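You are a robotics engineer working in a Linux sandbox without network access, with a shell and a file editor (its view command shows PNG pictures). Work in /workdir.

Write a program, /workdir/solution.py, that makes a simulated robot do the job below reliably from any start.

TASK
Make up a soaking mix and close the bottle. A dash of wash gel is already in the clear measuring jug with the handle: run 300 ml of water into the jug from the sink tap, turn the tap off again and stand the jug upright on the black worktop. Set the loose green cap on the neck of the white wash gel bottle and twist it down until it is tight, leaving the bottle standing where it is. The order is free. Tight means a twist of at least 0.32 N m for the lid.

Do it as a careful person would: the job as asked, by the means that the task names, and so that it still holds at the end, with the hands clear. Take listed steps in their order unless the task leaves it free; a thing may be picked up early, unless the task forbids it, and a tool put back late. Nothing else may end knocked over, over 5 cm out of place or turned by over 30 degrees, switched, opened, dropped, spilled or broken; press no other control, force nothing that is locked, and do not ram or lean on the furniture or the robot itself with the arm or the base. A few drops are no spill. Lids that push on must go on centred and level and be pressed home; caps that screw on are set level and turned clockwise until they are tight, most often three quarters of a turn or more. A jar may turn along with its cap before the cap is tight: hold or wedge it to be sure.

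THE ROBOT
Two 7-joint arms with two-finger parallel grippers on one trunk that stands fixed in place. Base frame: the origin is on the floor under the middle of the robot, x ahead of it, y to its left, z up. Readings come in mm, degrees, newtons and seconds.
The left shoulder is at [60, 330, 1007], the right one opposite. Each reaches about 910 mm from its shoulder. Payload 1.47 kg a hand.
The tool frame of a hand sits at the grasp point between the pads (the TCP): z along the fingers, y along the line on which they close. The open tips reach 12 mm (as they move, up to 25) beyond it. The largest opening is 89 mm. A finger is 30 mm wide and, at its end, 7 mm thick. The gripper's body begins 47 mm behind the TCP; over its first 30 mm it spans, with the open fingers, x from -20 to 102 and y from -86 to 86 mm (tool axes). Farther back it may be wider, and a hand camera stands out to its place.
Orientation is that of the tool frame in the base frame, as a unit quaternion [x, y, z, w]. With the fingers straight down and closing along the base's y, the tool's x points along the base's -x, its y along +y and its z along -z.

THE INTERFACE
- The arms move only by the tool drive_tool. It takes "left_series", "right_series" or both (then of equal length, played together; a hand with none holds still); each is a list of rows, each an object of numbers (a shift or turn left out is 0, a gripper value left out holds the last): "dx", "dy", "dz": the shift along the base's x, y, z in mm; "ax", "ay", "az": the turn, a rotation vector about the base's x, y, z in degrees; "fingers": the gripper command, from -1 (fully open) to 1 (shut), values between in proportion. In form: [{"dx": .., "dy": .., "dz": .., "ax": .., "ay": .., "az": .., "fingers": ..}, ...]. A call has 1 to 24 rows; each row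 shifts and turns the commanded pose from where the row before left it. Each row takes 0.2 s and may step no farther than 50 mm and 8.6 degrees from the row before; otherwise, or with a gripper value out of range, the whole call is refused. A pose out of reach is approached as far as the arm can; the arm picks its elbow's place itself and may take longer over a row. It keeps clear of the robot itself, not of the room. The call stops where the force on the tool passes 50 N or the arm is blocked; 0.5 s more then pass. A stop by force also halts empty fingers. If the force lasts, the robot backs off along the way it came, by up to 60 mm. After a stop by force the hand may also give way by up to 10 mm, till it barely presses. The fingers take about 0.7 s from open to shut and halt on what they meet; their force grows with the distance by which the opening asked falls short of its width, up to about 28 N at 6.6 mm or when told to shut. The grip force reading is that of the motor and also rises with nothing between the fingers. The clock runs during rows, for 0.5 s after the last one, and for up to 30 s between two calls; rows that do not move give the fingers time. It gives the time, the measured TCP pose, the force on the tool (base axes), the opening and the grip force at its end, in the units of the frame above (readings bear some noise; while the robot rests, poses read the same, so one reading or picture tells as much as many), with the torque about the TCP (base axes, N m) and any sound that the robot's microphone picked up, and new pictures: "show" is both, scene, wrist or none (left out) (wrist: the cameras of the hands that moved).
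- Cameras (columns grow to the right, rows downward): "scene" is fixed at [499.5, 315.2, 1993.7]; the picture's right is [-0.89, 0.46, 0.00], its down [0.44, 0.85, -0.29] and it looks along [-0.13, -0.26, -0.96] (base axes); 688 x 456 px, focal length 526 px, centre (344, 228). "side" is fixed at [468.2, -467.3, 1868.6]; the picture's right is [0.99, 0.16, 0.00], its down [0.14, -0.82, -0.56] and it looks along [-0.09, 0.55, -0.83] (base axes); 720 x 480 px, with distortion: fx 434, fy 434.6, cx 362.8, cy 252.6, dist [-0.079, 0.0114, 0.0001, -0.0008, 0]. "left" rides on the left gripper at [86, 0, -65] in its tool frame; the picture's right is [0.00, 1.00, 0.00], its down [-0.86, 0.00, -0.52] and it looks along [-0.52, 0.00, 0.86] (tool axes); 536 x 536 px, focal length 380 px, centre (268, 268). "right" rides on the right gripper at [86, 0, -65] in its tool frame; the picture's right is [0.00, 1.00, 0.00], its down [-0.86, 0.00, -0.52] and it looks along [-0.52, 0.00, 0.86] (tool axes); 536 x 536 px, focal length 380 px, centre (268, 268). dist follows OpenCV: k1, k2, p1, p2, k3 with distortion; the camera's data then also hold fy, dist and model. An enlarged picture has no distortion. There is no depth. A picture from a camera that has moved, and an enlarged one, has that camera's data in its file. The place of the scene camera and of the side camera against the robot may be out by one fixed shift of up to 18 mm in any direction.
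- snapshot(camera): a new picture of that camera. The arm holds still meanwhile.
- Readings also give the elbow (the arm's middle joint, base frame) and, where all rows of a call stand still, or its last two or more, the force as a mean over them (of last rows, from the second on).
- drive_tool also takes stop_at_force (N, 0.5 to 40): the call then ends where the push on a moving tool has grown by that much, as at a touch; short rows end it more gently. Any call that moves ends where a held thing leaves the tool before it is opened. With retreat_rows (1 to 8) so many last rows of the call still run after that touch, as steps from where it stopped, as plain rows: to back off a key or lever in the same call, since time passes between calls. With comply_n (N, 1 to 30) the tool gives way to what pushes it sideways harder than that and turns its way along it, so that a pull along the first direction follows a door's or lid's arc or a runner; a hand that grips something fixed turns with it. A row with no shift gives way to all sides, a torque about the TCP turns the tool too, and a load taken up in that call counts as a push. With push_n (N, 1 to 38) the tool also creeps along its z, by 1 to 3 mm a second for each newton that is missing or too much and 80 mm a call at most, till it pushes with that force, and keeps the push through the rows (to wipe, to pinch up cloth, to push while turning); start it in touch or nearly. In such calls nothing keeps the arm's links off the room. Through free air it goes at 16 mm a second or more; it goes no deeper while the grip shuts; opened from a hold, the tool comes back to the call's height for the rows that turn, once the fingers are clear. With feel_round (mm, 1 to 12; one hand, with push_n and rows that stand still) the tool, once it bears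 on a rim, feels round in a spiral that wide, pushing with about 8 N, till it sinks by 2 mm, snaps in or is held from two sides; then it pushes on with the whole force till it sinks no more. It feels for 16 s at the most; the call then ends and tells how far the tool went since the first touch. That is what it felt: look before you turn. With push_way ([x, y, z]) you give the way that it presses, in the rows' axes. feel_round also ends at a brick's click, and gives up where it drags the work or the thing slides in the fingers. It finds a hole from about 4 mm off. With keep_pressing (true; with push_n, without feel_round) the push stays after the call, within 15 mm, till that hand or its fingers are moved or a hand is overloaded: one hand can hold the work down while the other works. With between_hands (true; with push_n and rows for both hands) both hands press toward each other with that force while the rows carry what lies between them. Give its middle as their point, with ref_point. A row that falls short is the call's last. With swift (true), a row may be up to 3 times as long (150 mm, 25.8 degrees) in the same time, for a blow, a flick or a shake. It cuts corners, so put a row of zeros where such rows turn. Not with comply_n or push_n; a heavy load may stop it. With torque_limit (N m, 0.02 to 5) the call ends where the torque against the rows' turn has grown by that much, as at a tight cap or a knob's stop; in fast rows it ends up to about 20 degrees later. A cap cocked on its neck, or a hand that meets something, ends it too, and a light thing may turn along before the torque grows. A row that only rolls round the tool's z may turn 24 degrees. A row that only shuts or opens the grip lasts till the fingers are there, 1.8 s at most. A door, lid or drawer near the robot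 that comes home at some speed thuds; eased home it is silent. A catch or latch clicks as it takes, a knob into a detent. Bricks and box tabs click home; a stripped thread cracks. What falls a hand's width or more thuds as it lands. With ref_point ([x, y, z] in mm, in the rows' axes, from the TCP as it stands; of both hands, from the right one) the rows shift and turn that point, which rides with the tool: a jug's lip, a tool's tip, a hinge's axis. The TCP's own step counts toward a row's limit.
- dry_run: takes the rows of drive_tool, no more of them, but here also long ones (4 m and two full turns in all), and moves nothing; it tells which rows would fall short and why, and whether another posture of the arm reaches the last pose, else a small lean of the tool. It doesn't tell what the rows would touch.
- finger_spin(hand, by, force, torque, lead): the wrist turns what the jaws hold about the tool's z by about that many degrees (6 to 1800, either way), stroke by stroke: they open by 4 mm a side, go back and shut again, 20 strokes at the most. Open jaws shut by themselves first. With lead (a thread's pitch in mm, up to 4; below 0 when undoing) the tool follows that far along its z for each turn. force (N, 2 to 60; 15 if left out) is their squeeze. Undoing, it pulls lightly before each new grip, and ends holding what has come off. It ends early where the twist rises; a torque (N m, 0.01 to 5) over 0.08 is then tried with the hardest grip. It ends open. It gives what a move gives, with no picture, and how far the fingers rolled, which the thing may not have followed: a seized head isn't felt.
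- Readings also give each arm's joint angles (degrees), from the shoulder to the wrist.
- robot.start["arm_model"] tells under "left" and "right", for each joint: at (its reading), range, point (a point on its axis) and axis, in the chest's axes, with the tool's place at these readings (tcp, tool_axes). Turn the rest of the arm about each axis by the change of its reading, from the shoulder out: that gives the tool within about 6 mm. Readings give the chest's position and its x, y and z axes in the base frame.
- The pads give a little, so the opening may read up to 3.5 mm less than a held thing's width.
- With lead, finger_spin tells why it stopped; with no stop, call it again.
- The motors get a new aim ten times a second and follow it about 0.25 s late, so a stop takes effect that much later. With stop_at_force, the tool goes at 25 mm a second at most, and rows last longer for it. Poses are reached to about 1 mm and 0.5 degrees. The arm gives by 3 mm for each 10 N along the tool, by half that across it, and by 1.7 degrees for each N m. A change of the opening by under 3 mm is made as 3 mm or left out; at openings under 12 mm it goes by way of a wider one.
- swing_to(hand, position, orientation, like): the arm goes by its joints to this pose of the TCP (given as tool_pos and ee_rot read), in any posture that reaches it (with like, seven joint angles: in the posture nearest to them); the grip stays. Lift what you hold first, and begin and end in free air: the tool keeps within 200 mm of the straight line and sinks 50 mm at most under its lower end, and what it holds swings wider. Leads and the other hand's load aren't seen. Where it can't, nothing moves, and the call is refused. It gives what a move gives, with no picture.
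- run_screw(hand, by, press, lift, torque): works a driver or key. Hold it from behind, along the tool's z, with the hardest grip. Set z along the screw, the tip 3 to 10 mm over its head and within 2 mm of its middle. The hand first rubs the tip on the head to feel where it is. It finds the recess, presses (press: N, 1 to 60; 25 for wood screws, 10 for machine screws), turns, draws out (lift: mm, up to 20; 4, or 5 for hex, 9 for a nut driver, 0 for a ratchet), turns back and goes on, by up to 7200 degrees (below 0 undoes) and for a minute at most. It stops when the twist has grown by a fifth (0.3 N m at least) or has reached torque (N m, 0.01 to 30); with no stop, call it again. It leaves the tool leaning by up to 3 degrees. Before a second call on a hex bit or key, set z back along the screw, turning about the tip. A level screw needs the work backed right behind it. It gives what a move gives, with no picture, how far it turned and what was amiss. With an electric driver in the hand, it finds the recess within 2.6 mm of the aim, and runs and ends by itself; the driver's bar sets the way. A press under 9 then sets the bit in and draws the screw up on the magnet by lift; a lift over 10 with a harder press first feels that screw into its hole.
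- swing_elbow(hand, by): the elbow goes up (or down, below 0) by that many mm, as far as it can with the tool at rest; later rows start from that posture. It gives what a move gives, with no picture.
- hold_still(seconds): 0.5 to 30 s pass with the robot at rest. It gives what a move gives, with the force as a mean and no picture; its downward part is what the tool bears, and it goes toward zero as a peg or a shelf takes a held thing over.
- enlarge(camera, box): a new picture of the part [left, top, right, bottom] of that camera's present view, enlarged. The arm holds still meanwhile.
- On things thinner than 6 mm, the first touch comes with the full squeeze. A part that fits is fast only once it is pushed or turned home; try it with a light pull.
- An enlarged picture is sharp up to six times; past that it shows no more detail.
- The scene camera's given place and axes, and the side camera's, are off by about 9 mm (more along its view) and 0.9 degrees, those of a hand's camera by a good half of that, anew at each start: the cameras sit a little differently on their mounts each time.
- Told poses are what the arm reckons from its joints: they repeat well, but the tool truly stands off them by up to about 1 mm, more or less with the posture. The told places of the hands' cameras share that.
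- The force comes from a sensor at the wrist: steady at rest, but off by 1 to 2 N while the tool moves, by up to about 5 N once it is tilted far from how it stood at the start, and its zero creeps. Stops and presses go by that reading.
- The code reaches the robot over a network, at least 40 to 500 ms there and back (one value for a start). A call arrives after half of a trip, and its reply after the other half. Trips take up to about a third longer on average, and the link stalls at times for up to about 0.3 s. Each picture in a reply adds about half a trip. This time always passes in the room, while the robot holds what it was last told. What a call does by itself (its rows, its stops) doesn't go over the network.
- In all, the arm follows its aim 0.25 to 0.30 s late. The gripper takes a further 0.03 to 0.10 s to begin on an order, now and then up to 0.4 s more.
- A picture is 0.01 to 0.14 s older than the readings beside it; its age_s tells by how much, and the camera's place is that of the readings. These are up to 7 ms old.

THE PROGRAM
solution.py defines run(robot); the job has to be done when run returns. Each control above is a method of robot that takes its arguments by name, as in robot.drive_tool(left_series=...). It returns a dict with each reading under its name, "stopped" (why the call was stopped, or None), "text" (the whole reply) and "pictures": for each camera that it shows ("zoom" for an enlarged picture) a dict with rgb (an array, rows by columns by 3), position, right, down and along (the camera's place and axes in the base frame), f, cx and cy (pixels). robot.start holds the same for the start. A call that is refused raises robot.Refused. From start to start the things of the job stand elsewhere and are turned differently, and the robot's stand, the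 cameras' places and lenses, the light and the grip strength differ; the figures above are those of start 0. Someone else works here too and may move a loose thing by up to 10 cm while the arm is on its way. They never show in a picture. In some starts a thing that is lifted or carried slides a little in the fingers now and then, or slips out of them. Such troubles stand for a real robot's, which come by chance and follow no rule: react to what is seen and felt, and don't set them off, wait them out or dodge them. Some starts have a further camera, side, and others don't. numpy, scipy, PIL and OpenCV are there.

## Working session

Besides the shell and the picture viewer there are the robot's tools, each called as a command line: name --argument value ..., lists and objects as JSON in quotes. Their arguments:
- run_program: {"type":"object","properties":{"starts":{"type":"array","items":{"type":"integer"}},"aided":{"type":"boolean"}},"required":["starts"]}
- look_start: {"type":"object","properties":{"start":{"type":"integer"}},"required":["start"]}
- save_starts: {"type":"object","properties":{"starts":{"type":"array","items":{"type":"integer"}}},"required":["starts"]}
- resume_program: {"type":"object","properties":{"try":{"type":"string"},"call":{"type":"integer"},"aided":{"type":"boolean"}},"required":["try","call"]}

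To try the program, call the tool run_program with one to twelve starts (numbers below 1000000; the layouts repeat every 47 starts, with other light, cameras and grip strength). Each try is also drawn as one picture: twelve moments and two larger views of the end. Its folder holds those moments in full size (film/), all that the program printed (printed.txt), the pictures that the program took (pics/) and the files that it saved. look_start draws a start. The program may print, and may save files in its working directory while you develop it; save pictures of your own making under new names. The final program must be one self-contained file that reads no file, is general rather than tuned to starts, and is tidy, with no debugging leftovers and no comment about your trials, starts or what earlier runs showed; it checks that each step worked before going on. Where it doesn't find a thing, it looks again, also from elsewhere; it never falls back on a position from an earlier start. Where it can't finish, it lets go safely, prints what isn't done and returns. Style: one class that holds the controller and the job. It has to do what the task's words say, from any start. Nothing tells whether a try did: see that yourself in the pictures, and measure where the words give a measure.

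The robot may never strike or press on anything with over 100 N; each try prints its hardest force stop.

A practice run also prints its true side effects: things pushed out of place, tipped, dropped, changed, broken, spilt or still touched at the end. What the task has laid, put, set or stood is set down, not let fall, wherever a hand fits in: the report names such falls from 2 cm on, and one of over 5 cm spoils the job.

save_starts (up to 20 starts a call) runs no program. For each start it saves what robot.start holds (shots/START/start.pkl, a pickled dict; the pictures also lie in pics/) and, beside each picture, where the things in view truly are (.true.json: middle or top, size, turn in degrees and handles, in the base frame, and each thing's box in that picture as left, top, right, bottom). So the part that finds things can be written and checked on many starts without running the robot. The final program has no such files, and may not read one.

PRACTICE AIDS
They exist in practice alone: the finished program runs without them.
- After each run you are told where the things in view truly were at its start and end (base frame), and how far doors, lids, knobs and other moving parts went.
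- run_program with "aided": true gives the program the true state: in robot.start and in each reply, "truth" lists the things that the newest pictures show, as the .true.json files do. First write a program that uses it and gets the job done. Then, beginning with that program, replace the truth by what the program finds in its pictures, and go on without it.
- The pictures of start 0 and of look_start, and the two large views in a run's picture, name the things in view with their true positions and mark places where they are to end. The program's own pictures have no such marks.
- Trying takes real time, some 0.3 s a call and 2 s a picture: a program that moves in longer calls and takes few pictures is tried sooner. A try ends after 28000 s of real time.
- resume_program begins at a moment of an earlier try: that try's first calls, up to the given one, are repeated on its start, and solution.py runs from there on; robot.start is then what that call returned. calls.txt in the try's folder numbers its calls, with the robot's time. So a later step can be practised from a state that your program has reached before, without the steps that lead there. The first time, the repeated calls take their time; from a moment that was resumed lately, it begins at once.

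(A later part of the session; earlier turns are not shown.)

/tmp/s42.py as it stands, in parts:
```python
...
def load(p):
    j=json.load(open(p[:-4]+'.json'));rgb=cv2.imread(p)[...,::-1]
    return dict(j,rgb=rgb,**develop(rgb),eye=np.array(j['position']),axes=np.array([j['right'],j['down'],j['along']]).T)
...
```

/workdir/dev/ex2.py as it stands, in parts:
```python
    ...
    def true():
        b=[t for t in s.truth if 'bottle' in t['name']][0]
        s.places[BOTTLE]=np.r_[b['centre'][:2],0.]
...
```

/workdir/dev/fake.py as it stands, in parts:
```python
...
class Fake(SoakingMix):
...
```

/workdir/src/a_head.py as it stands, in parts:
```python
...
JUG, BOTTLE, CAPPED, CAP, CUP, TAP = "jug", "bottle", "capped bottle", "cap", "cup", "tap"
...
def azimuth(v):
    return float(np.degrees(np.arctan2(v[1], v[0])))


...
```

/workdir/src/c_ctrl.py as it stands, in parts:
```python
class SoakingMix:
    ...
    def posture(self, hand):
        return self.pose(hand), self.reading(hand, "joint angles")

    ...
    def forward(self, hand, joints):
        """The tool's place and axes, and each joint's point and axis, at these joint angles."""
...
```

save_starts --starts '[20,21,22,23,24,25,26,27,28,29,30,32,33,34]'

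```text
shots/20: start.pkl, pics/000_scene.true.json, pics/000_right.true.json, pics/000_left.true.json, pics/000_side.true.json
shots/21: start.pkl, pics/000_scene.true.json, pics/000_right.true.json, pics/000_left.true.json, pics/000_side.true.json
shots/22: start.pkl, pics/000_scene.true.json, pics/000_right.true.json, pics/000_left.true.json, pics/000_side.true.json
shots/23: start.pkl, pics/000_scene.true.json, pics/000_right.true.json, pics/000_left.true.json, pics/000_side.true.json
shots/24: start.pkl, pics/000_scene.true.json, pics/000_right.true.json, pics/000_left.true.json, pics/000_side.true.json
shots/25: start.pkl, pics/000_scene.true.json, pics/000_right.true.json, pics/000_left.true.json, pics/000_side.true.json
shots/26: start.pkl, pics/000_scene.true.json, pics/000_right.true.json, pics/000_left.true.json, pics/000_side.true.json
shots/27: start.pkl, pics/000_scene.true.json, pics/000_right.true.json, pics/000_left.true.json, pics/000_side.true.json
shots/28: start.pkl, pics/000_scene.true.json, pics/000_right.true.json, pics/000_left.true.json, pics/000_side.true.json
shots/29: start.pkl, pics/000_scene.true.json, pics/000_right.true.json, pics/000_left.true.json, pics/000_side.true.json
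shots/30: start.pkl, pics/000_scene.true.json, pics/000_right.true.json, pics/000_left.true.json, pics/000_side.true.json
shots/32: start.pkl, pics/000_scene.true.json, pics/000_right.true.json, pics/000_left.true.json, pics/000_side.true.json
shots/33: start.pkl, pics/000_scene.true.json, pics/000_right.true.json, pics/000_left.true.json, pics/000_side.true.json
shots/34: start.pkl, pics/000_scene.true.json, pics/000_right.true.json, pics/000_left.true.json, pics/000_side.true.json
```

save_starts --starts '[35,36,37,38,39,40,41,42,43,44,45,46]'

```text
shots/35: start.pkl, pics/000_scene.true.json, pics/000_right.true.json, pics/000_left.true.json
shots/36: start.pkl, pics/000_scene.true.json, pics/000_right.true.json, pics/000_left.true.json, pics/000_side.true.json
shots/37: start.pkl, pics/000_scene.true.json, pics/000_right.true.json, pics/000_left.true.json
shots/38: start.pkl, pics/000_scene.true.json, pics/000_right.true.json, pics/000_left.true.json, pics/000_side.true.json
shots/39: start.pkl, pics/000_scene.true.json, pics/000_right.true.json, pics/000_left.true.json, pics/000_side.true.json
shots/40: start.pkl, pics/000_scene.true.json, pics/000_right.true.json, pics/000_left.true.json
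shots/41: start.pkl, pics/000_scene.true.json, pics/000_right.true.json, pics/000_left.true.json, pics/000_side.true.json
shots/42: start.pkl, pics/000_scene.true.json, pics/000_right.true.json, pics/000_left.true.json, pics/000_side.true.json
shots/43: start.pkl, pics/000_scene.true.json, pics/000_right.true.json, pics/000_left.true.json, pics/000_side.true.json
shots/44: start.pkl, pics/000_scene.true.json, pics/000_right.true.json, pics/000_left.true.json, pics/000_side.true.json
shots/45: start.pkl, pics/000_scene.true.json, pics/000_right.true.json, pics/000_left.true.json, pics/000_side.true.json
shots/46: start.pkl, pics/000_scene.true.json, pics/000_right.true.json, pics/000_left.true.json, pics/000_side.true.json
```

```bash
cd /workdir; cat > dev/real.py <<'E'
import json,glob,sys,os,io,contextlib,time
sys.argv=sys.argv[:1]+sys.argv[1:]
src=open('/workdir/dev/fake.py').read().split("if __name__=='__main__':")[0]
exec(src)
def truth(s):
    t={}
    for f in glob.glob(f'/workdir/shots/{s}/pics/*.true.json'):
        for x in json.load(open(f))['things']: t[x['name']]=x
    return t
if __name__=='__main__':
    for s in range(47):
        if s==31: continue
        t=truth(s);print(s,{k[:10]:(v.get('centre') or v.get('top'),v.get('yaw')) for k,v in t.items() if 'worktop' not in k})
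E
python3 dev/real.py | cut -c1-420
```

```text
0 {'measuring ': ([523.0, 69.0, 985.0], 83.0), 'wash gel b': ([402.0, 340.0, 1019.0], 64.0)}
1 {'measuring ': ([577.0, 69.0, 985.0], -10.0), 'wash gel b': ([588.0, 476.0, 1019.0], 172.0)}
2 {'measuring ': ([519.0, 112.0, 985.0], -168.0), 'wash gel b': ([578.0, 263.0, 1019.0], 19.0), 'lid': ([570.0, 350.0, 928.0], -90.0)}
3 {'measuring ': ([508.0, 117.0, 985.0], 59.0), 'wash gel b': ([625.0, 461.0, 1019.0], 72.0), 'lid': ([520.0, 400.0, 928.0], -90.0)}
4 {'measuring ': ([579.0, 36.0, 985.0], 37.0), 'wash gel b': ([508.0, 296.0, 1019.0], -175.0)}
5 {'measuring ': ([494.0, 7.0, 985.0], -65.0), 'wash gel b': ([520.0, 167.0, 1019.0], -59.0)}
6 {'measuring ': ([610.0, 103.0, 985.0], -96.0), 'wash gel b': ([699.0, 413.0, 1019.0], 37.0), 'lid': ([570.0, 400.0, 928.0], -90.0)}
7 {'measuring ': ([353.0, 121.0, 985.0], 87.0), 'wash gel b': ([435.0, 445.0, 1019.0], -15.0)}
8 {'measuring ': ([448.0, 74.0, 985.0], 98.0), 'wash gel b': ([580.0, 55.0, 1019.0], -131.0), 'lid': ([570.0, 350.0, 928.0], -90.0)}
9 {'measuring ': ([595.0, 75.0, 985.0], -20.0), 'wash gel b': ([445.0, 351.0, 1019.0], -108.0)}
10 {'measuring ': ([573.0, 5.0, 985.0], 120.0), 'wash gel b': ([546.0, 389.0, 1019.0], 57.0), 'lid': ([570.0, 300.0, 928.0], -90.0), 'dosing cup': ([666.0, 150.0, 955.0], -90.0)}
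11 {'measuring ': ([636.0, 12.0, 985.0], 146.0), 'wash gel b': ([333.0, 4.0, 1019.0], 65.0), 'dosing cup': ([614.0, 150.0, 955.0], -90.0), 'lid': ([520.0, 300.0, 928.0], -90.0)}
12 {'measuring ': ([639.0, 65.0, 985.0], -115.0), 'wash gel b': ([671.0, 341.0, 1019.0], 64.0)}
13 {'measuring ': ([393.0, 69.0, 985.0], 90.0), 'wash gel b': ([472.0, 211.0, 1019.0], -148.0), 'dosing cup': ([618.0, 200.0, 955.0], -90.0), 'lid': ([570.0, 350.0, 928.0], -90.0), 'tumble dry': ([354.0, 174.0, 808.0], None)}
14 {'measuring ': ([688.0, -35.0, 985.0], -82.0), 'wash gel b': ([607.0, 131.0, 1019.0], 75.0)}
15 {'measuring ': ([786.0, -1.0, 985.0], 97.0), 'wash gel b': ([475.0, 213.0, 1019.0], 44.0)}
16 {'measuring ': ([468.0, 177.0, 985.0], -87.0), 'wash gel b': ([600.0, 263.0, 1019.0], -64.0), 'lid': ([520.0, 300.0, 928.0], -90.0), 'dosing cup': ([589.0, 150.0, 955.0], -90.0)}
17 {'measuring ': ([441.0, -11.0, 985.0], -11.0), 'wash gel b': ([461.0, 306.0, 1019.0], 161.0), 'lid': ([570.0, 300.0, 928.0], -90.0), 'dosing cup': ([711.0, 150.0, 955.0], -90.0)}
18 {'measuring ': ([723.0, 50.0, 985.0], 37.0), 'wash gel b': ([717.0, 407.0, 1019.0], 159.0), 'lid': ([570.0, 350.0, 928.0], -90.0), 'tumble dry': ([354.0, 173.0, 808.0], None)}
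19 {'measuring ': ([385.0, -4.0, 985.0], 175.0), 'wash gel b': ([491.0, 144.0, 1019.0], 153.0), 'lid': ([520.0, 300.0, 928.0], -90.0), 'dosing cup': ([621.0, 150.0, 955.0], -90.0)}
20 {'measuring ': ([560.0, 81.0, 985.0], 92.0), 'wash gel b': ([732.0, 274.0, 1019.0], 88.0), 'tumble dry': ([404.0, 173.0, 808.0], None), 'lid': ([620.0, 350.0, 928.0], -90.0)}
21 {'measuring ': ([535.0, 134.0, 985.0], 105.0), 'wash gel b': ([670.0, 183.0, 1019.0], -127.0), 'lid': ([570.0, 400.0, 928.0], -90.0)}
22 {'measuring ': ([504.0, 61.0, 985.0], 126.0), 'wash gel b': ([744.0, 357.0, 1019.0], 138.0), 'lid': ([570.0, 300.0, 928.0], -90.0), 'tumble dry': ([354.0, 123.0, 808.0], None)}
23 {'measuring ': ([586.0, 147.0, 985.0], -114.0), 'wash gel b': ([418.0, 162.0, 1019.0], 114.0), 'lid': ([520.0, 350.0, 928.0], -90.0)}
24 {'measuring ': ([632.0, 37.0, 985.0], -88.0), 'wash gel b': ([475.0, 187.0, 1019.0], -36.0), 'dosing cup': ([641.0, 200.0, 955.0], -90.0), 'lid': ([570.0, 350.0, 928.0], -90.0), 'tumble dry': ([354.0, 174.0, 808.0], None)}
25 {'measuring ': ([547.0, 23.0, 985.0], -1.0), 'wash gel b': ([541.0, 190.0, 1019.0], -156.0)}
26 {'measuring ': ([636.0, 48.0, 985.0], -165.0), 'wash gel b': ([477.0, 72.0, 1019.0], -83.0), 'lid': ([570.0, 350.0, 928.0], -90.0)}
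27 {'measuring ': ([673.0, 45.0, 985.0], -21.0), 'wash gel b': ([456.0, 197.0, 1019.0], -166.0), 'lid': ([620.0, 300.0, 928.0], -90.0)}
28 {'measuring ': ([422.0, 198.0, 985.0], -168.0), 'wash gel b': ([432.0, 359.0, 1019.0], -137.0)}
29 {'measuring ': ([443.0, 68.0, 985.0], 83.0), 'wash gel b': ([478.0, 394.0, 1019.0], 131.0)}
30 {'measuring ': ([657.0, 56.0, 985.0], -150.0), 'wash gel b': ([596.0, 222.0, 1019.0], -81.0)}
32 {'measuring ': ([451.0, 40.0, 985.0], 173.0), 'wash gel b': ([441.0, 196.0, 1019.0], 148.0), 'lid': ([570.0, 350.0, 928.0], -90.0), 'dosing cup': ([647.0, 200.0, 955.0], -90.0), 'tumble dry': ([354.0, 173.0, 808.0], None)}
33 {'measuring ': ([814.0, 89.0, 985.0], -10.0), 'wash gel b': ([550.0, 180.0, 1019.0], 30.0), 'tumble dry': ([404.0, 173.0, 808.0], None), 'lid': ([620.0, 350.0, 928.0], -90.0)}
34 {'measuring ': ([484.0, 93.0, 985.0], -177.0), 'wash gel b': ([392.0, 369.0, 1019.0], -11.0)}
35 {'measuring ': ([561.0, 56.0, 985.0], 49.0), 'wash gel b': ([351.0, 79.0, 1019.0], -90.0), 'lid': ([520.0, 300.0, 928.0], -90.0), 'dosing cup': ([700.0, 196.0, 955.0], -90.0)}
36 {'measuring ': ([602.0, 91.0, 985.0], -23.0), 'wash gel b': ([729.0, 351.0, 1019.0], -100.0), 'lid': ([570.0, 400.0, 928.0], -90.0), 'tumble dry': ([354.0, 223.0, 808.0], None)}
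37 {'measuring ': ([364.0, 66.0, 985.0], 7.0), 'wash gel b': ([472.0, 259.0, 1019.0], 114.0), 'lid': ([520.0, 350.0, 928.0], -90.0), 'dosing cup': ([700.0, 162.0, 955.0], -90.0)}
38 {'measuring ': ([517.0, 41.0, 985.0], -149.0), 'wash gel b': ([786.0, 433.0, 1019.0], -66.0), 'lid': ([570.0, 350.0, 928.0], -90.0)}
39 {'measuring ': ([473.0, 27.0, 985.0], 3.0), 'wash gel b': ([723.0, 250.0, 1019.0], -37.0), 'lid': ([570.0, 350.0, 928.0], -90.0)}
40 {'measuring ': ([484.0, 123.0, 985.0], 87.0), 'wash gel b': ([494.0, 332.0, 1019.0], 120.0), 'dosing cup': ([621.0, 250.0, 955.0], -90.0), 'tumble dry': ([354.0, 223.0, 808.0], None), 'lid': ([570.0, 400.0, 928.0], -90.0)}
41 {'measuring ': ([733.0, 72.0, 985.0], -90.0), 'wash gel b': ([486.0, 198.0, 1019.0], -55.0)}
42 {'measuring ': ([853.0, 34.0, 985.0], 146.0), 'wash gel b': ([481.0, 178.0, 1019.0], -54.0)}
43 {'measuring ': ([600.0, -19.0, 985.0], -41.0), 'wash gel b': ([614.0, 153.0, 1019.0], 69.0), 'lid': ([570.0, 300.0, 928.0], -90.0)}
44 {'measuring ': ([524.0, 94.0, 985.0], 33.0), 'wash gel b': ([431.0, 236.0, 1019.0], 96.0), 'lid': ([570.0, 350.0, 928.0], -90.0), 'tumble dry': ([354.0, 174.0, 808.0], None)}
45 {'measuring ': ([548.0, 104.0, 985.0], 40.0), 'wash gel b': ([503.0, 270.0, 1019.0], -171.0), 'lid': ([570.0, 350.0, 928.0], -90.0)}
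46 {'measuring ': ([639.0, 40.0, 985.0], -107.0), 'wash gel b': ([422.0, 81.0, 1019.0], -109.0)}
```

```bash
cd /workdir; python3 - <<'E'
exec(open('dev/real.py').read().split("if __name__=='__main__':\n    for s")[0])
for s in range(47):
    if s==31: continue
    t=truth(s);print(s,[(k,v.get('top'),v.get('size')) for k,v in t.items() if 'worktop' in k or 'sink' in k],t.get('lid',{}).get('centre'))
E
grep -h "<< survey" runs/*/log.txt | head -3; for d in runs/*; do [ -f $d/log.txt ] && echo "$(echo $d | sed 's/.*start//') $(grep -h '<< survey' $d/log.txt | head -1 | cut -c10-200)"; done | awk '{k=$1%47; if(!(k in s) && NF>3){s[k]=1; print k, $0}}' | sort -n | cut -c1-220
```

```text
0 [('black worktop', [580.0, 650.0, 920.0], [1240.0, 540.0])] None
1 [('black worktop', [630.0, 650.0, 920.0], [1240.0, 540.0])] None
2 [('black worktop', [630.0, 650.0, 920.0], [1240.0, 540.0])] [570.0, 350.0, 928.0]
3 [('black worktop', [580.0, 700.0, 920.0], [1240.0, 540.0])] [520.0, 400.0, 928.0]
4 [('black worktop', [680.0, 600.0, 920.0], [1240.0, 540.0])] None
5 [] None
6 [('black worktop', [630.0, 700.0, 920.0], [1240.0, 540.0])] [570.0, 400.0, 928.0]
7 [] None
8 [('black worktop', [630.0, 650.0, 920.0], [1240.0, 540.0])] [570.0, 350.0, 928.0]
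9 [] None
10 [] [570.0, 300.0, 928.0]
11 [] [520.0, 300.0, 928.0]
12 [] None
13 [('black worktop', [630.0, 650.0, 920.0], [1240.0, 540.0])] [570.0, 350.0, 928.0]
14 [] None
15 [('black worktop', [680.0, 600.0, 920.0], [1240.0, 540.0])] None
16 [] [520.0, 300.0, 928.0]
17 [('black worktop', [630.0, 600.0, 920.0], [1240.0, 540.0])] [570.0, 300.0, 928.0]
18 [] [570.0, 350.0, 928.0]
19 [] [520.0, 300.0, 928.0]
20 [('black worktop', [680.0, 650.0, 920.0], [1240.0, 540.0])] [620.0, 350.0, 928.0]
21 [('black worktop', [630.0, 700.0, 920.0], [1240.0, 540.0])] [570.0, 400.0, 928.0]
22 [('black worktop', [630.0, 600.0, 920.0], [1240.0, 540.0])] [570.0, 300.0, 928.0]
23 [] [520.0, 350.0, 928.0]
24 [] [570.0, 350.0, 928.0]
25 [('black worktop', [630.0, 650.0, 920.0], [1240.0, 540.0])] None
26 [] [570.0, 350.0, 928.0]
27 [] [620.0, 300.0, 928.0]
28 [] None
29 [('black worktop', [630.0, 650.0, 920.0], [1240.0, 540.0])] None
30 [('black worktop', [680.0, 650.0, 920.0], [1240.0, 540.0])] None
32 [('black worktop', [630.0, 650.0, 920.0], [1240.0, 540.0])] [570.0, 350.0, 928.0]
33 [('black worktop', [680.0, 650.0, 920.0], [1240.0, 540.0])] [620.0, 350.0, 928.0]
34 [] None
35 [('black worktop', [580.0, 600.0, 920.0], [1240.0, 540.0])] [520.0, 300.0, 928.0]
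36 [('black worktop', [630.0, 700.0, 920.0], [1240.0, 540.0])] [570.0, 400.0, 928.0]
37 [] [520.0, 350.0, 928.0]
38 [] [570.0, 350.0, 928.0]
39 [] [570.0, 350.0, 928.0]
40 [] [570.0, 400.0, 928.0]
41 [] None
42 [('black worktop', [630.0, 650.0, 920.0], [1240.0, 540.0])] None
43 [] [570.0, 300.0, 928.0]
44 [('black worktop', [630.0, 650.0, 920.0], [1240.0, 540.0])] [570.0, 350.0, 928.0]
45 [('black worktop', [630.0, 650.0, 920.0], [1240.0, 540.0])] [570.0, 350.0, 928.0]
46 [('black worktop', [630.0, 650.0, 920.0], [1240.0, 540.0])] None
<< survey {'tap': [743.1, -225.2, -0.3], 'jug': [521.3, 49.1, 84.0], 'cup': [563.7, 200.5, 0.0], 'bottle': [402.6, 340.0, 0.0], 'cap': [521.9, 349.7, 0.0]} cpu 0.6 water 0.0
<< survey {'tap': [743.1, -225.2, -0.3], 'jug': [727.1, 131.7, 120.0], 'cup': [563.8, 200.3, 0.0], 'bottle': [402.8, 340.3, 0.0], 'cap': [521.8, 350.4, 0.0]} cpu 0.6 water 304.8
<< survey {'tap': [791.9, -223.8, -0.1], 'jug': [556.4, 72.3, 350.0], 'cup': [828.6, 199.3, 0.0], 'bottle': [586.6, 475.6, 0.0], 'cap': [569.7, 350.1, 0.0]} cpu 0.6 water 0.0
0 0  {'tap': [743.1, -225.2, -0.3], 'jug': [521.3, 49.1, 84.0], 'cup': [563.7, 200.5, 0.0], 'bottle': [402.6, 340.0, 0.0], 'cap': [521.9, 349.7, 0.0]} cpu 0.6 water 0.0
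1 1  {'tap': [791.9, -223.8, -0.1], 'jug': [556.4, 72.3, 350.0], 'cup': [828.6, 199.3, 0.0], 'bottle': [586.6, 475.6, 0.0], 'cap': [569.7, 350.1, 0.0]} cpu 0.6 water 0.0
2 2  {'tap': [792.7, -225.1, -0.3], 'jug': [539.2, 116.3, 192.0], 'cup': [749.8, 256.0, 0.0], 'bottle': [577.4, 263.4, 0.0], 'cap': [570.8, 350.4, 0.0]} cpu 0.6 water 0.0
3 3  {'tap': [739.4, -175.2, -0.0], 'jug': [497.9, 101.8, 58.0], 'cup': [815.8, 251.9, 0.0], 'bottle': [624.0, 462.2, 0.0], 'cap': [520.3, 401.7, 0.0]} cpu 0.6 water 0.0
4 4  {'tap': [840.1, -278.1, -0.0], 'cup': [797.2, 335.2, 0.0], 'cap': [618.2, 299.4, 0.0], 'jug': [562.0, 24.6, 38.0], 'bottle': [507.1, 297.0, 0.0]} cpu 0.6 water 0.0
5 5  {'tap': [791.6, -276.3, -0.1], 'bottle': [520.2, 165.9, 0.0], 'cap': [571.3, 298.3, 0.0], 'cup': [621.3, 149.4, 0.0], 'jug': [485.2, 24.8, 294.0]} cpu 0.7 water 0.0
6 6  {'tap': [790.3, -176.4, -0.1], 'jug': [612.3, 123.5, 264.0], 'cup': [750.6, 214.9, 0.0], 'bottle': [699.1, 412.6, 0.0], 'cap': [571.4, 399.5, 0.0]} cpu 0.5 water 0.0
7 7  {'tap': [742.9, -276.5, -0.1], 'cap': [520.0, 301.0, 0.0], 'cup': [700.3, 193.7, 0.0], 'jug': [352.3, 102.3, 90.0], 'bottle': [434.3, 446.0, 0.0]} cpu 0.7 water 0.0
8 8  {'tap': [792.2, -224.7, -0.1], 'cap': [572.2, 349.1, 0.0], 'jug': [450.9, 53.1, 124.0], 'bottle': [579.7, 54.5, 0.0], 'cup': [686.0, 198.0, 0.0]} cpu 0.7 water 0.0
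9 9  {'tap': [790.2, -178.8, -0.2], 'cup': [698.0, 249.7, 0.0], 'cap': [569.8, 399.1, 0.0], 'bottle': [444.6, 350.8, 0.0], 'jug': [575.3, 82.2, 340.0]} cpu 0.6 water 0.0
10 10  {'tap': [793.8, -276.3, -0.2], 'cup': [667.1, 149.5, 0.0], 'bottle': [546.8, 388.9, 0.0], 'cap': [572.9, 299.4, 0.0], 'jug': [583.7, -13.5, 120.0]} cpu 0.6 water 0.0
11 11  {'tap': [742.8, -273.0, -0.2], 'cup': [614.6, 149.8, 0.0], 'cap': [521.8, 299.9, 0.0], 'bottle': [333.7, 3.9, 0.0], 'jug': [653.6, -0.2, 146.0]} cpu 0.6 water 0.0
12 12  {'tap': [791.5, -226.7, -0.0], 'jug': [645.2, 83.1, 244.0], 'bottle': [669.3, 340.2, 0.0], 'cup': [695.7, 198.2, 0.0], 'cap': [567.5, 347.8, 0.0]} cpu 0.7 water 0.0
13 13  {'tap': [790.3, -226.1, -0.2], 'cup': [616.9, 200.8, 0.0], 'jug': [392.5, 49.2, 94.0], 'cap': [568.6, 350.4, 0.0], 'bottle': [471.4, 210.8, 0.0]} cpu 0.6 water 0.0
14 14  {'tap': [736.7, -274.3, 0.2], 'jug': [688.1, -15.1, 278.0], 'cup': [841.1, 150.7, 0.0], 'bottle': [608.8, 131.0, 0.0], 'cap': [522.2, 300.0, 0.0]} cpu 0.6 water 0.0
15 62  {'tap': [843.4, -274.5, -0.3], 'cup': [868.6, 150.8, 0.0], 'bottle': [475.5, 213.9, 0.0], 'jug': [790.4, -20.9, 98.0], 'cap': [620.1, 303.3, 0.0]} cpu 0.6 water 0.0
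16 63  {'tap': [740.4, -277.3, -0.0], 'bottle': [599.7, 263.1, 0.0], 'jug': [467.1, 197.3, 272.0], 'cup': [588.6, 149.8, 0.0], 'cap': [520.9, 298.7, 0.0]} cpu 0.6 water 0.0
17 64  {'tap': [790.0, -273.7, -0.2], 'cup': [710.3, 151.1, 0.0], 'bottle': [460.8, 306.7, 0.0], 'cap': [570.7, 299.9, 0.0], 'jug': [420.4, -5.7, 348.0]} cpu 0.6 water 0.0
18 18  {'tap': [794.6, -224.7, -0.3], 'jug': [706.9, 37.9, 36.0], 'cup': [851.4, 199.4, 0.0], 'bottle': [716.7, 406.9, 0.0], 'cap': [571.8, 349.3, 0.0]} cpu 0.6 water 0.0
19 66  {'tap': [738.8, -276.2, 0.2], 'bottle': [490.8, 144.2, 0.0], 'cup': [621.3, 149.9, 0.0], 'cap': [521.2, 299.3, 0.0], 'jug': [405.6, -6.4, 174.0]} cpu 0.6 water 0.0
20 20  {'tap': [842.4, -227.0, -0.1], 'cup': [800.1, 142.5, 0.0], 'jug': [560.6, 60.5, 94.0], 'cap': [619.1, 348.8, 0.0], 'bottle': [730.7, 272.9, 0.0]} cpu 0.7 water 0.0
21 21  {'tap': [793.1, -178.4, -0.2], 'bottle': [670.9, 183.4, 0.0], 'jug': [541.4, 114.8, 106.0], 'cap': [572.6, 402.2, 0.0], 'cup': [884.7, 250.8, 0.0]} cpu 0.7 water 0.0
22 22  {'tap': [790.6, -275.7, 0.1], 'jug': [517.6, 44.1, 126.0], 'bottle': [745.3, 357.1, 0.0], 'cap': [574.3, 299.2, 0.0], 'cup': [868.2, 150.5, 0.0]} cpu 0.6 water 0.0
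23 23  {'tap': [743.4, -225.4, -0.2], 'bottle': [418.1, 161.5, 0.0], 'cap': [521.3, 349.0, 0.0], 'jug': [594.4, 165.5, 246.0], 'cup': [828.3, 199.6, 0.0]} cpu 0.7 water 0.0
24 24  {'tap': [791.3, -226.5, -0.1], 'cap': [574.2, 350.2, 0.0], 'bottle': [476.5, 186.6, 0.0], 'jug': [632.5, 57.4, 274.0], 'cup': [642.8, 199.8, 0.0]} cpu 0.7 water 0.0
25 25  {'tap': [793.0, -224.2, -0.2], 'cup': [641.5, 201.8, 0.0], 'cap': [570.8, 351.2, 0.0], 'bottle': [540.1, 191.7, 0.0], 'jug': [525.9, 24.7, 358.0]} cpu 0.7 water 0.0
26 26  {'tap': [789.7, -225.5, -0.2], 'bottle': [477.1, 72.3, 0.0], 'jug': [655.5, 52.9, 194.0], 'cap': [570.5, 350.0, 0.0], 'cup': [717.9, 199.9, 0.0]} cpu 0.7 water 0.0
27 27  {'tap': [843.8, -276.7, -0.2], 'cup': [801.2, 341.5, 0.0], 'bottle': [456.8, 198.7, 0.0], 'jug': [655.7, 53.6, 338.0], 'cap': [621.5, 300.6, 0.0]} cpu 0.6 water 0.0
28 28  {'tap': [792.6, -226.7, -0.2], 'cap': [573.8, 348.1, 0.0], 'bottle': [433.5, 358.0, 0.0], 'cup': [675.9, 198.2, 0.0], 'jug': [443.2, 200.7, 94.0]} cpu 0.7 water 0.0
29 29  {'tap': [795.5, -227.2, -0.4], 'cap': [568.9, 349.7, 0.0], 'jug': [438.3, 48.3, 84.0], 'cup': [643.2, 199.7, 0.0], 'bottle': [476.8, 394.1, 0.0]} cpu 0.6 water 0.0
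30 30  {'tap': [833.5, -225.6, 0.4], 'cap': [619.9, 349.8, 0.0], 'bottle': [595.8, 221.5, 0.0], 'jug': [675.3, 66.2, 210.0], 'cup': [899.5, 199.2, 0.0]} cpu 0.7 water 0.0
33 33  {'tap': [842.0, -224.2, -0.4], 'jug': [793.3, 92.4, 350.0], 'cup': [901.2, 199.1, 0.0], 'bottle': [549.2, 179.5, 0.0], 'cap': [620.1, 349.9, 0.0]} cpu 0.5 water 0.0
38 38  {'tap': [794.4, -229.3, -0.1], 'cup': [904.2, 200.8, 0.0], 'cap': [570.7, 351.1, 0.0], 'bottle': [785.1, 433.5, 0.0], 'jug': [535.1, 52.9, 212.0]} cpu 0.6 water 0.0
39 39  {'tap': [794.1, -227.8, -0.3], 'cap': [568.2, 348.4, 0.0], 'cup': [747.4, 128.2, 0.0], 'jug': [449.7, 25.8, 2.0], 'bottle': [721.3, 247.2, 0.0]} cpu 0.6 water 0.0
42 42  {'tap': [792.0, -224.4, -0.1], 'bottle': [480.2, 177.6, 0.0], 'cap': [570.5, 348.9, 0.0], 'cup': [844.9, 199.2, 0.0], 'jug': [868.2, 23.0, 146.0]} cpu 1.4 water 0.0
46 46  {'tap': [791.8, -227.6, -0.1], 'cap': [572.5, 349.2, 0.0], 'cup': [634.1, 199.5, 0.0], 'bottle': [422.4, 81.0, 0.0], 'jug': [645.6, 59.3, 254.0]} cpu 0.6 water 0.0
```

```bash
cd /workdir; cat > dev/mklay.py <<'E'
import glob,json,re,pickle,numpy as np
L={}
for d in sorted(glob.glob('/workdir/runs/*')):
    k=int(d.split('start')[1])%47
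    try: line=next(l for l in open(d+'/log.txt') if l.startswith('<< survey'))
    except Exception: continue
    p=eval(line[10:line.index('}')+1])
    if len(p)==5 and k not in L: L[k]={n:np.array(v) for n,v in p.items()}
for s in range(47):
    if s==31 or s in L: continue
    t={}
    for f in glob.glob(f'/workdir/shots/{s}/pics/*.true.json'):
        for x in json.load(open(f))['things']: t[x['name']]=x
    cap=np.array(t['lid']['centre'][:2] if 'lid' in t else {34:(520,350),41:(570,350)}[s],float)
    j=t['measuring jug'];a=np.radians(j['yaw']);jc=np.array(j['centre'][:2])-20*np.array([np.cos(a),np.sin(a)])
    L[s]=dict(tap=np.r_[cap+(221,-576),0],cap=np.r_[cap,0],jug=np.r_[jc,j['yaw']],bottle=np.r_[t['wash gel bottle']['centre'][:2],0],cup=np.r_[t['dosing cup']['centre'][:2] if 'dosing cup' in t else cap+(300,-150),0])
pickle.dump(L,open('/workdir/dev/lay.pkl','wb'));print(len(L))
E
python3 dev/mklay.py
cat > dev/real.py <<'E'
exec(open('/workdir/dev/fake.py').read().split("if __name__=='__main__':")[0])
L=pickle.load(open('/workdir/dev/lay.pkl','rb'))
def layout(s): return {k:v.copy() for k,v in L[s].items()}
_g=Fake.grasp
def grasp(s,hand,w,a,b):
    if w==BOTTLE:
        (p,ax),q=s.posture(hand);pts=s.forward(hand,q)[2]
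        s.notes.append(f'hold f{azimuth(ax[:,2]):.0f} q{np.rint(q).astype(int).tolist()} el{np.rint(pts[3]).astype(int).tolist()} wr{np.rint(pts[5]).astype(int).tolist()}')
    _g(s,hand,w,a,b)
Fake.grasp=grasp
if __name__=='__main__':
    from multiprocessing import Pool
    with Pool(2) as p: res=p.map(one,[int(a) for a in sys.argv[1:]] or sorted(L),1)
    for r in res: print(r[0],r[1]['bot'],*r[2:])
E
time python3 dev/real.py
```

```text
46
0 [403, 340] ['jug t40', 'cap t0', 'hold f51 q[-66, -69, 109, 106, 11, -42, 54] el[-6, -55, 1099] wr[288, 101, 988]', 'turn t0 s100', 'held'] [] 923 1.4
1 [587, 476] ['jug t40', 'cap t0', 'turn t0 s100', 'palm t12 s84 R963'] [] 834 0.9
2 [577, 263] ['jug t40', 'cap t45', 'hold f-11 q[51, 63, 36, 53, -123, 92, 108] el[213, -92, 1100] wr[310, 242, 1056]', 'turn t0 s100', 'held'] [] 907 2.3
3 [624, 462] ['jug t40', 'cap t15', 'turn t15 s100', 'palm t12 s84 R973'] [] 874 1.9
4 [507, 297] ['jug t40', 'cap t0', 'hold f48 q[-80, -74, 103, 100, 1, -47, 69] el[59, -40, 1076] wr[389, 57, 1005]', 'turn t0 s100', 'held'] [] 756 1.7
5 [520, 166] ['jug t40', 'cap t0', 'hold f29 q[-64, -83, 90, 125, 0, -39, 83] el[-18, -45, 1041] wr[332, -26, 1023]', 'turn t0 s100', 'held'] [] 883 1.7
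6 [699, 413] ['jug t40', 'cap t15', 'turn t25 s100', 'palm t22 s84 R980'] [] 1176 5.7
7 [434, 446] ['jug t40', 'cap t0', 'hold f58 q[-87, -78, 110, 68, 3, -32, 64] el[96, -38, 1053] wr[357, 191, 998]', 'turn t0 s100', 'held'] [] 892 4.3
8 [580, 54] ['jug t40', 'cap t15', 'hold f24 q[-76, -73, 96, 132, 4, -52, 70] el[41, -44, 1087] wr[375, -117, 1006]', 'turn t15 s100', 'held'] [] 1539 3.9
9 [445, 351] ['jug t40', 'cap t0', 'hold f55 q[-79, -69, 113, 94, 4, -44, 57] el[55, -46, 1095] wr[351, 110, 990]', 'turn t0 s100', 'held'] [] 806 1.4
10 [547, 389] ['jug t40', 'cap t25', 'hold f50 q[37, 55, 33, 62, -164, 26, 139] el[253, -146, 1139] wr[419, 160, 1090]', 'turn t0 s100', 'held'] [] 791 4.3
11 [334, 4] ['jug t40', 'cap t0', 'hold f87 q[154, 30, -134, 161, 118, 93, -135] el[-29, -245, 1278] wr[265, -242, 1085]', 'turn t0 s100', 'held'] [] 1402 2.1
12 [669, 340] ['jug t40', 'cap t15', 'turn t15 s100', 'palm t12 s84 R906'] [] 1198 6.4
13 [471, 211] ['jug t40', 'cap t0', 'hold f119 q[166, -76, -98, 88, 21, 47, -100] el[350, -347, 1070] wr[526, -44, 1045]', 'turn t0 s100', 'held'] [] 1197 1.9
14 [609, 131] ['jug t40', 'cap t15', 'hold f58 q[59, 52, -45, 98, -27, -71, 47] el[222, -132, 1159] wr[524, -111, 980]', 'turn t15 s100', 'held'] [] 1016 7.9
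15 [476, 214] ['jug t40', 'cap t0', 'hold f41 q[-64, -85, 89, 123, -3, -48, 88] el[-20, -44, 1032] wr[329, -12, 1030]', 'turn t0 s100', 'held'] [] 841 1.7
16 [600, 263] ['jug t40', 'cap t45', 'hold f-12 q[-99, -74, 126, 42, -44, 60, 102] el[149, -51, 1060] wr[340, 244, 1047]', 'turn t0 s100', 'held'] [] 1064 2.3
17 [461, 307] ['jug t40', 'cap t0', 'hold f46 q[29, 31, 38, 103, -158, 46, 145] el[208, -212, 1237] wr[313, 91, 1094]', 'turn t0 s100', 'held'] [] 788 1.4
18 [717, 407] ['jug t40', 'cap t25', 'turn t25 s70', 'palm t22 s49 R987'] [] 948 6.9
19 [491, 144] ['jug t40', 'cap t0', 'hold f108 q[150, -76, -92, 106, 10, 32, -91] el[333, -427, 1075] wr[494, -115, 1059]', 'turn t0 s100', 'held'] [] 1502 3.3
20 [731, 273] ['jug t40', 'cap t25', 'hold f30 q[26, 69, 44, 44, -155, 28, 116] el[302, -172, 1079] wr[541, 85, 1065]', 'turn t25 s70', 'held'] [] 1168 8.7
21 [671, 183] ['jug t40', 'cap t15', 'hold f34 q[29, 37, 16, 85, -166, 33, 159] el[242, -213, 1212] wr[479, 21, 1103]', 'turn t15 s70', 'held'] [] 856 9.5
22 [745, 357] ['jug t40', 'cap t25', 'turn t25 s45', 'palm t32 s84 R971'] [] 900 7.9
23 [418, 162] ['jug t40', 'cap t0', 'hold f24 q[-41, -88, 86, 137, -7, -22, 93] el[-127, -99, 1023] wr[213, -12, 1036]', 'turn t0 s100', 'held'] [] 950 3.4
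24 [476, 187] ['jug t40', 'cap t0', 'hold f33 q[-59, -80, 93, 128, 4, -40, 77] el[-45, -56, 1057] wr[301, -16, 1014]', 'turn t0 s100', 'held'] [] 1498 3.1
25 [540, 192] ['jug t40', 'cap t0', 'hold f35 q[-73, -75, 98, 117, 4, -45, 71] el[28, -42, 1074] wr[371, -16, 1007]', 'turn t0 s100', 'held'] [] 1314 1.7
26 [477, 72] ['jug t40', 'cap t0', 'hold f20 q[-50, -87, 86, 145, -5, -35, 90] el[-90, -74, 1026] wr[261, -87, 1032]', 'turn t0 s100', 'held'] [] 1615 3.9
27 [457, 199] ['jug t40', 'cap t0', 'hold f29 q[-53, -92, 83, 127, -15, -31, 103] el[-73, -64, 1005] wr[267, 9, 1050]', 'turn t0 s100', 'held'] [] 826 1.6
28 [434, 358] ['jug t40', 'cap t0', 'hold f43 q[-66, -87, 88, 98, -5, -28, 92] el[-10, -41, 1024] wr[299, 125, 1035]', 'turn t0 s100', 'held'] [] 940 2.4
29 [477, 394] ['jug t40', 'cap t15', 'hold f42 q[-77, -86, 90, 81, -5, -20, 92] el[46, -33, 1026] wr[336, 165, 1035]', 'turn t0 s100', 'held'] [] 793 4.5
30 [596, 222] ['jug t40', 'cap t0', 'hold f-20 q[57, 64, 18, 47, -107, 91, 108] el[201, -82, 1092] wr[336, 240, 1056]', 'turn t0 s100', 'held'] [] 959 2.0
32 [441, 196] ['jug t40', 'cap t0', 'hold f120 q[163, -67, -103, 96, 35, 48, -109] el[338, -361, 1109] wr[504, -56, 1056]', 'turn t0 s100', 'held'] [] 1307 2.5
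33 [549, 180] ['jug t40', 'cap t0', 'hold f34 q[-74, -76, 97, 118, 3, -46, 73] el[31, -41, 1070] wr[377, -25, 1009]', 'turn t0 s100', 'held'] [] 1027 1.5
34 [392, 369] ['jug t40', 'cap t0', 'hold f53 q[-66, -75, 102, 100, 6, -38, 66] el[-9, -48, 1070] wr[291, 122, 1002]', 'turn t0 s100', 'held'] [] 829 2.0
35 [351, 79] ['jug t40', 'cap t0', 'hold f115 q[130, -61, -89, 133, 47, 39, -120] el[265, -492, 1150] wr[395, -175, 1070]', 'turn t0 s100', 'held'] [] 1123 3.0
36 [729, 351] ['jug t40', 'cap t25', 'turn t25 s70', 'palm t22 s49 R955'] [] 932 7.1
37 [472, 259] ['jug t40', 'cap t15', 'hold f103 q[84, 55, -66, 96, 141, 99, -114] el[132, -83, 1157] wr[460, 0, 1062]', 'turn t0 s100', 'held'] [] 1360 1.1
38 [785, 434] ['jug t40', 'cap t35', 'turn t35 s45', 'palm t42 s84 R1053'] [] 932 11.8
39 [721, 247] ['jug t40', 'cap t25', 'hold f35 q[25, 61, 32, 51, -162, 22, 136] el[298, -186, 1112] wr[547, 60, 1086]', 'turn t25 s70', 'held'] [] 845 9.8
40 [494, 332] ['jug t40', 'cap t15', 'hold f51 q[-83, -68, 114, 94, 4, -44, 55] el[76, -47, 1097] wr[379, 93, 989]', 'turn t0 s100', 'held'] [] 1191 1.4
41 [486, 198] ['jug t40', 'cap t0', 'hold f33 q[21, 18, 40, 120, -148, 54, 147] el[168, -253, 1274] wr[293, 23, 1096]', 'turn t0 s100', 'held'] [] 925 1.1
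42 [480, 178] ['fetch', 'jug t50', 'jug t40', 'cap t0', 'hold f32 q[-59, -88, 86, 129, -6, -41, 93] el[-47, -52, 1019] wr[303, -24, 1036]', 'turn t0 s100', 'held'] [] 1264 2.0
43 [614, 153] ['jug t40', 'cap t15', 'hold f35 q[-89, -70, 104, 110, 1, -51, 65] el[104, -49, 1093] wr[443, -52, 1000]', 'turn t15 s100', 'held'] [] 1488 3.7
44 [431, 236] ['jug t40', 'cap t0', 'hold f39 q[-55, -79, 94, 125, 5, -39, 75] el[-63, -64, 1058] wr[276, 17, 1013]', 'turn t0 s100', 'held'] [] 853 1.5
45 [503, 270] ['jug t40', 'cap t15', 'hold f42 q[-72, -78, 98, 108, 3, -41, 73] el[22, -40, 1062] wr[358, 45, 1010]', 'turn t0 s100', 'held'] [] 865 1.1
46 [422, 81] ['jug t40', 'cap t0', 'hold f19 q[-36, -89, 83, 149, -12, -25, 97] el[-146, -115, 1016] wr[202, -73, 1041]', 'turn t0 s100', 'held'] [] 1563 5.9
real	1m29.230s
user	2m48.117s
sys	0m0.417s
```

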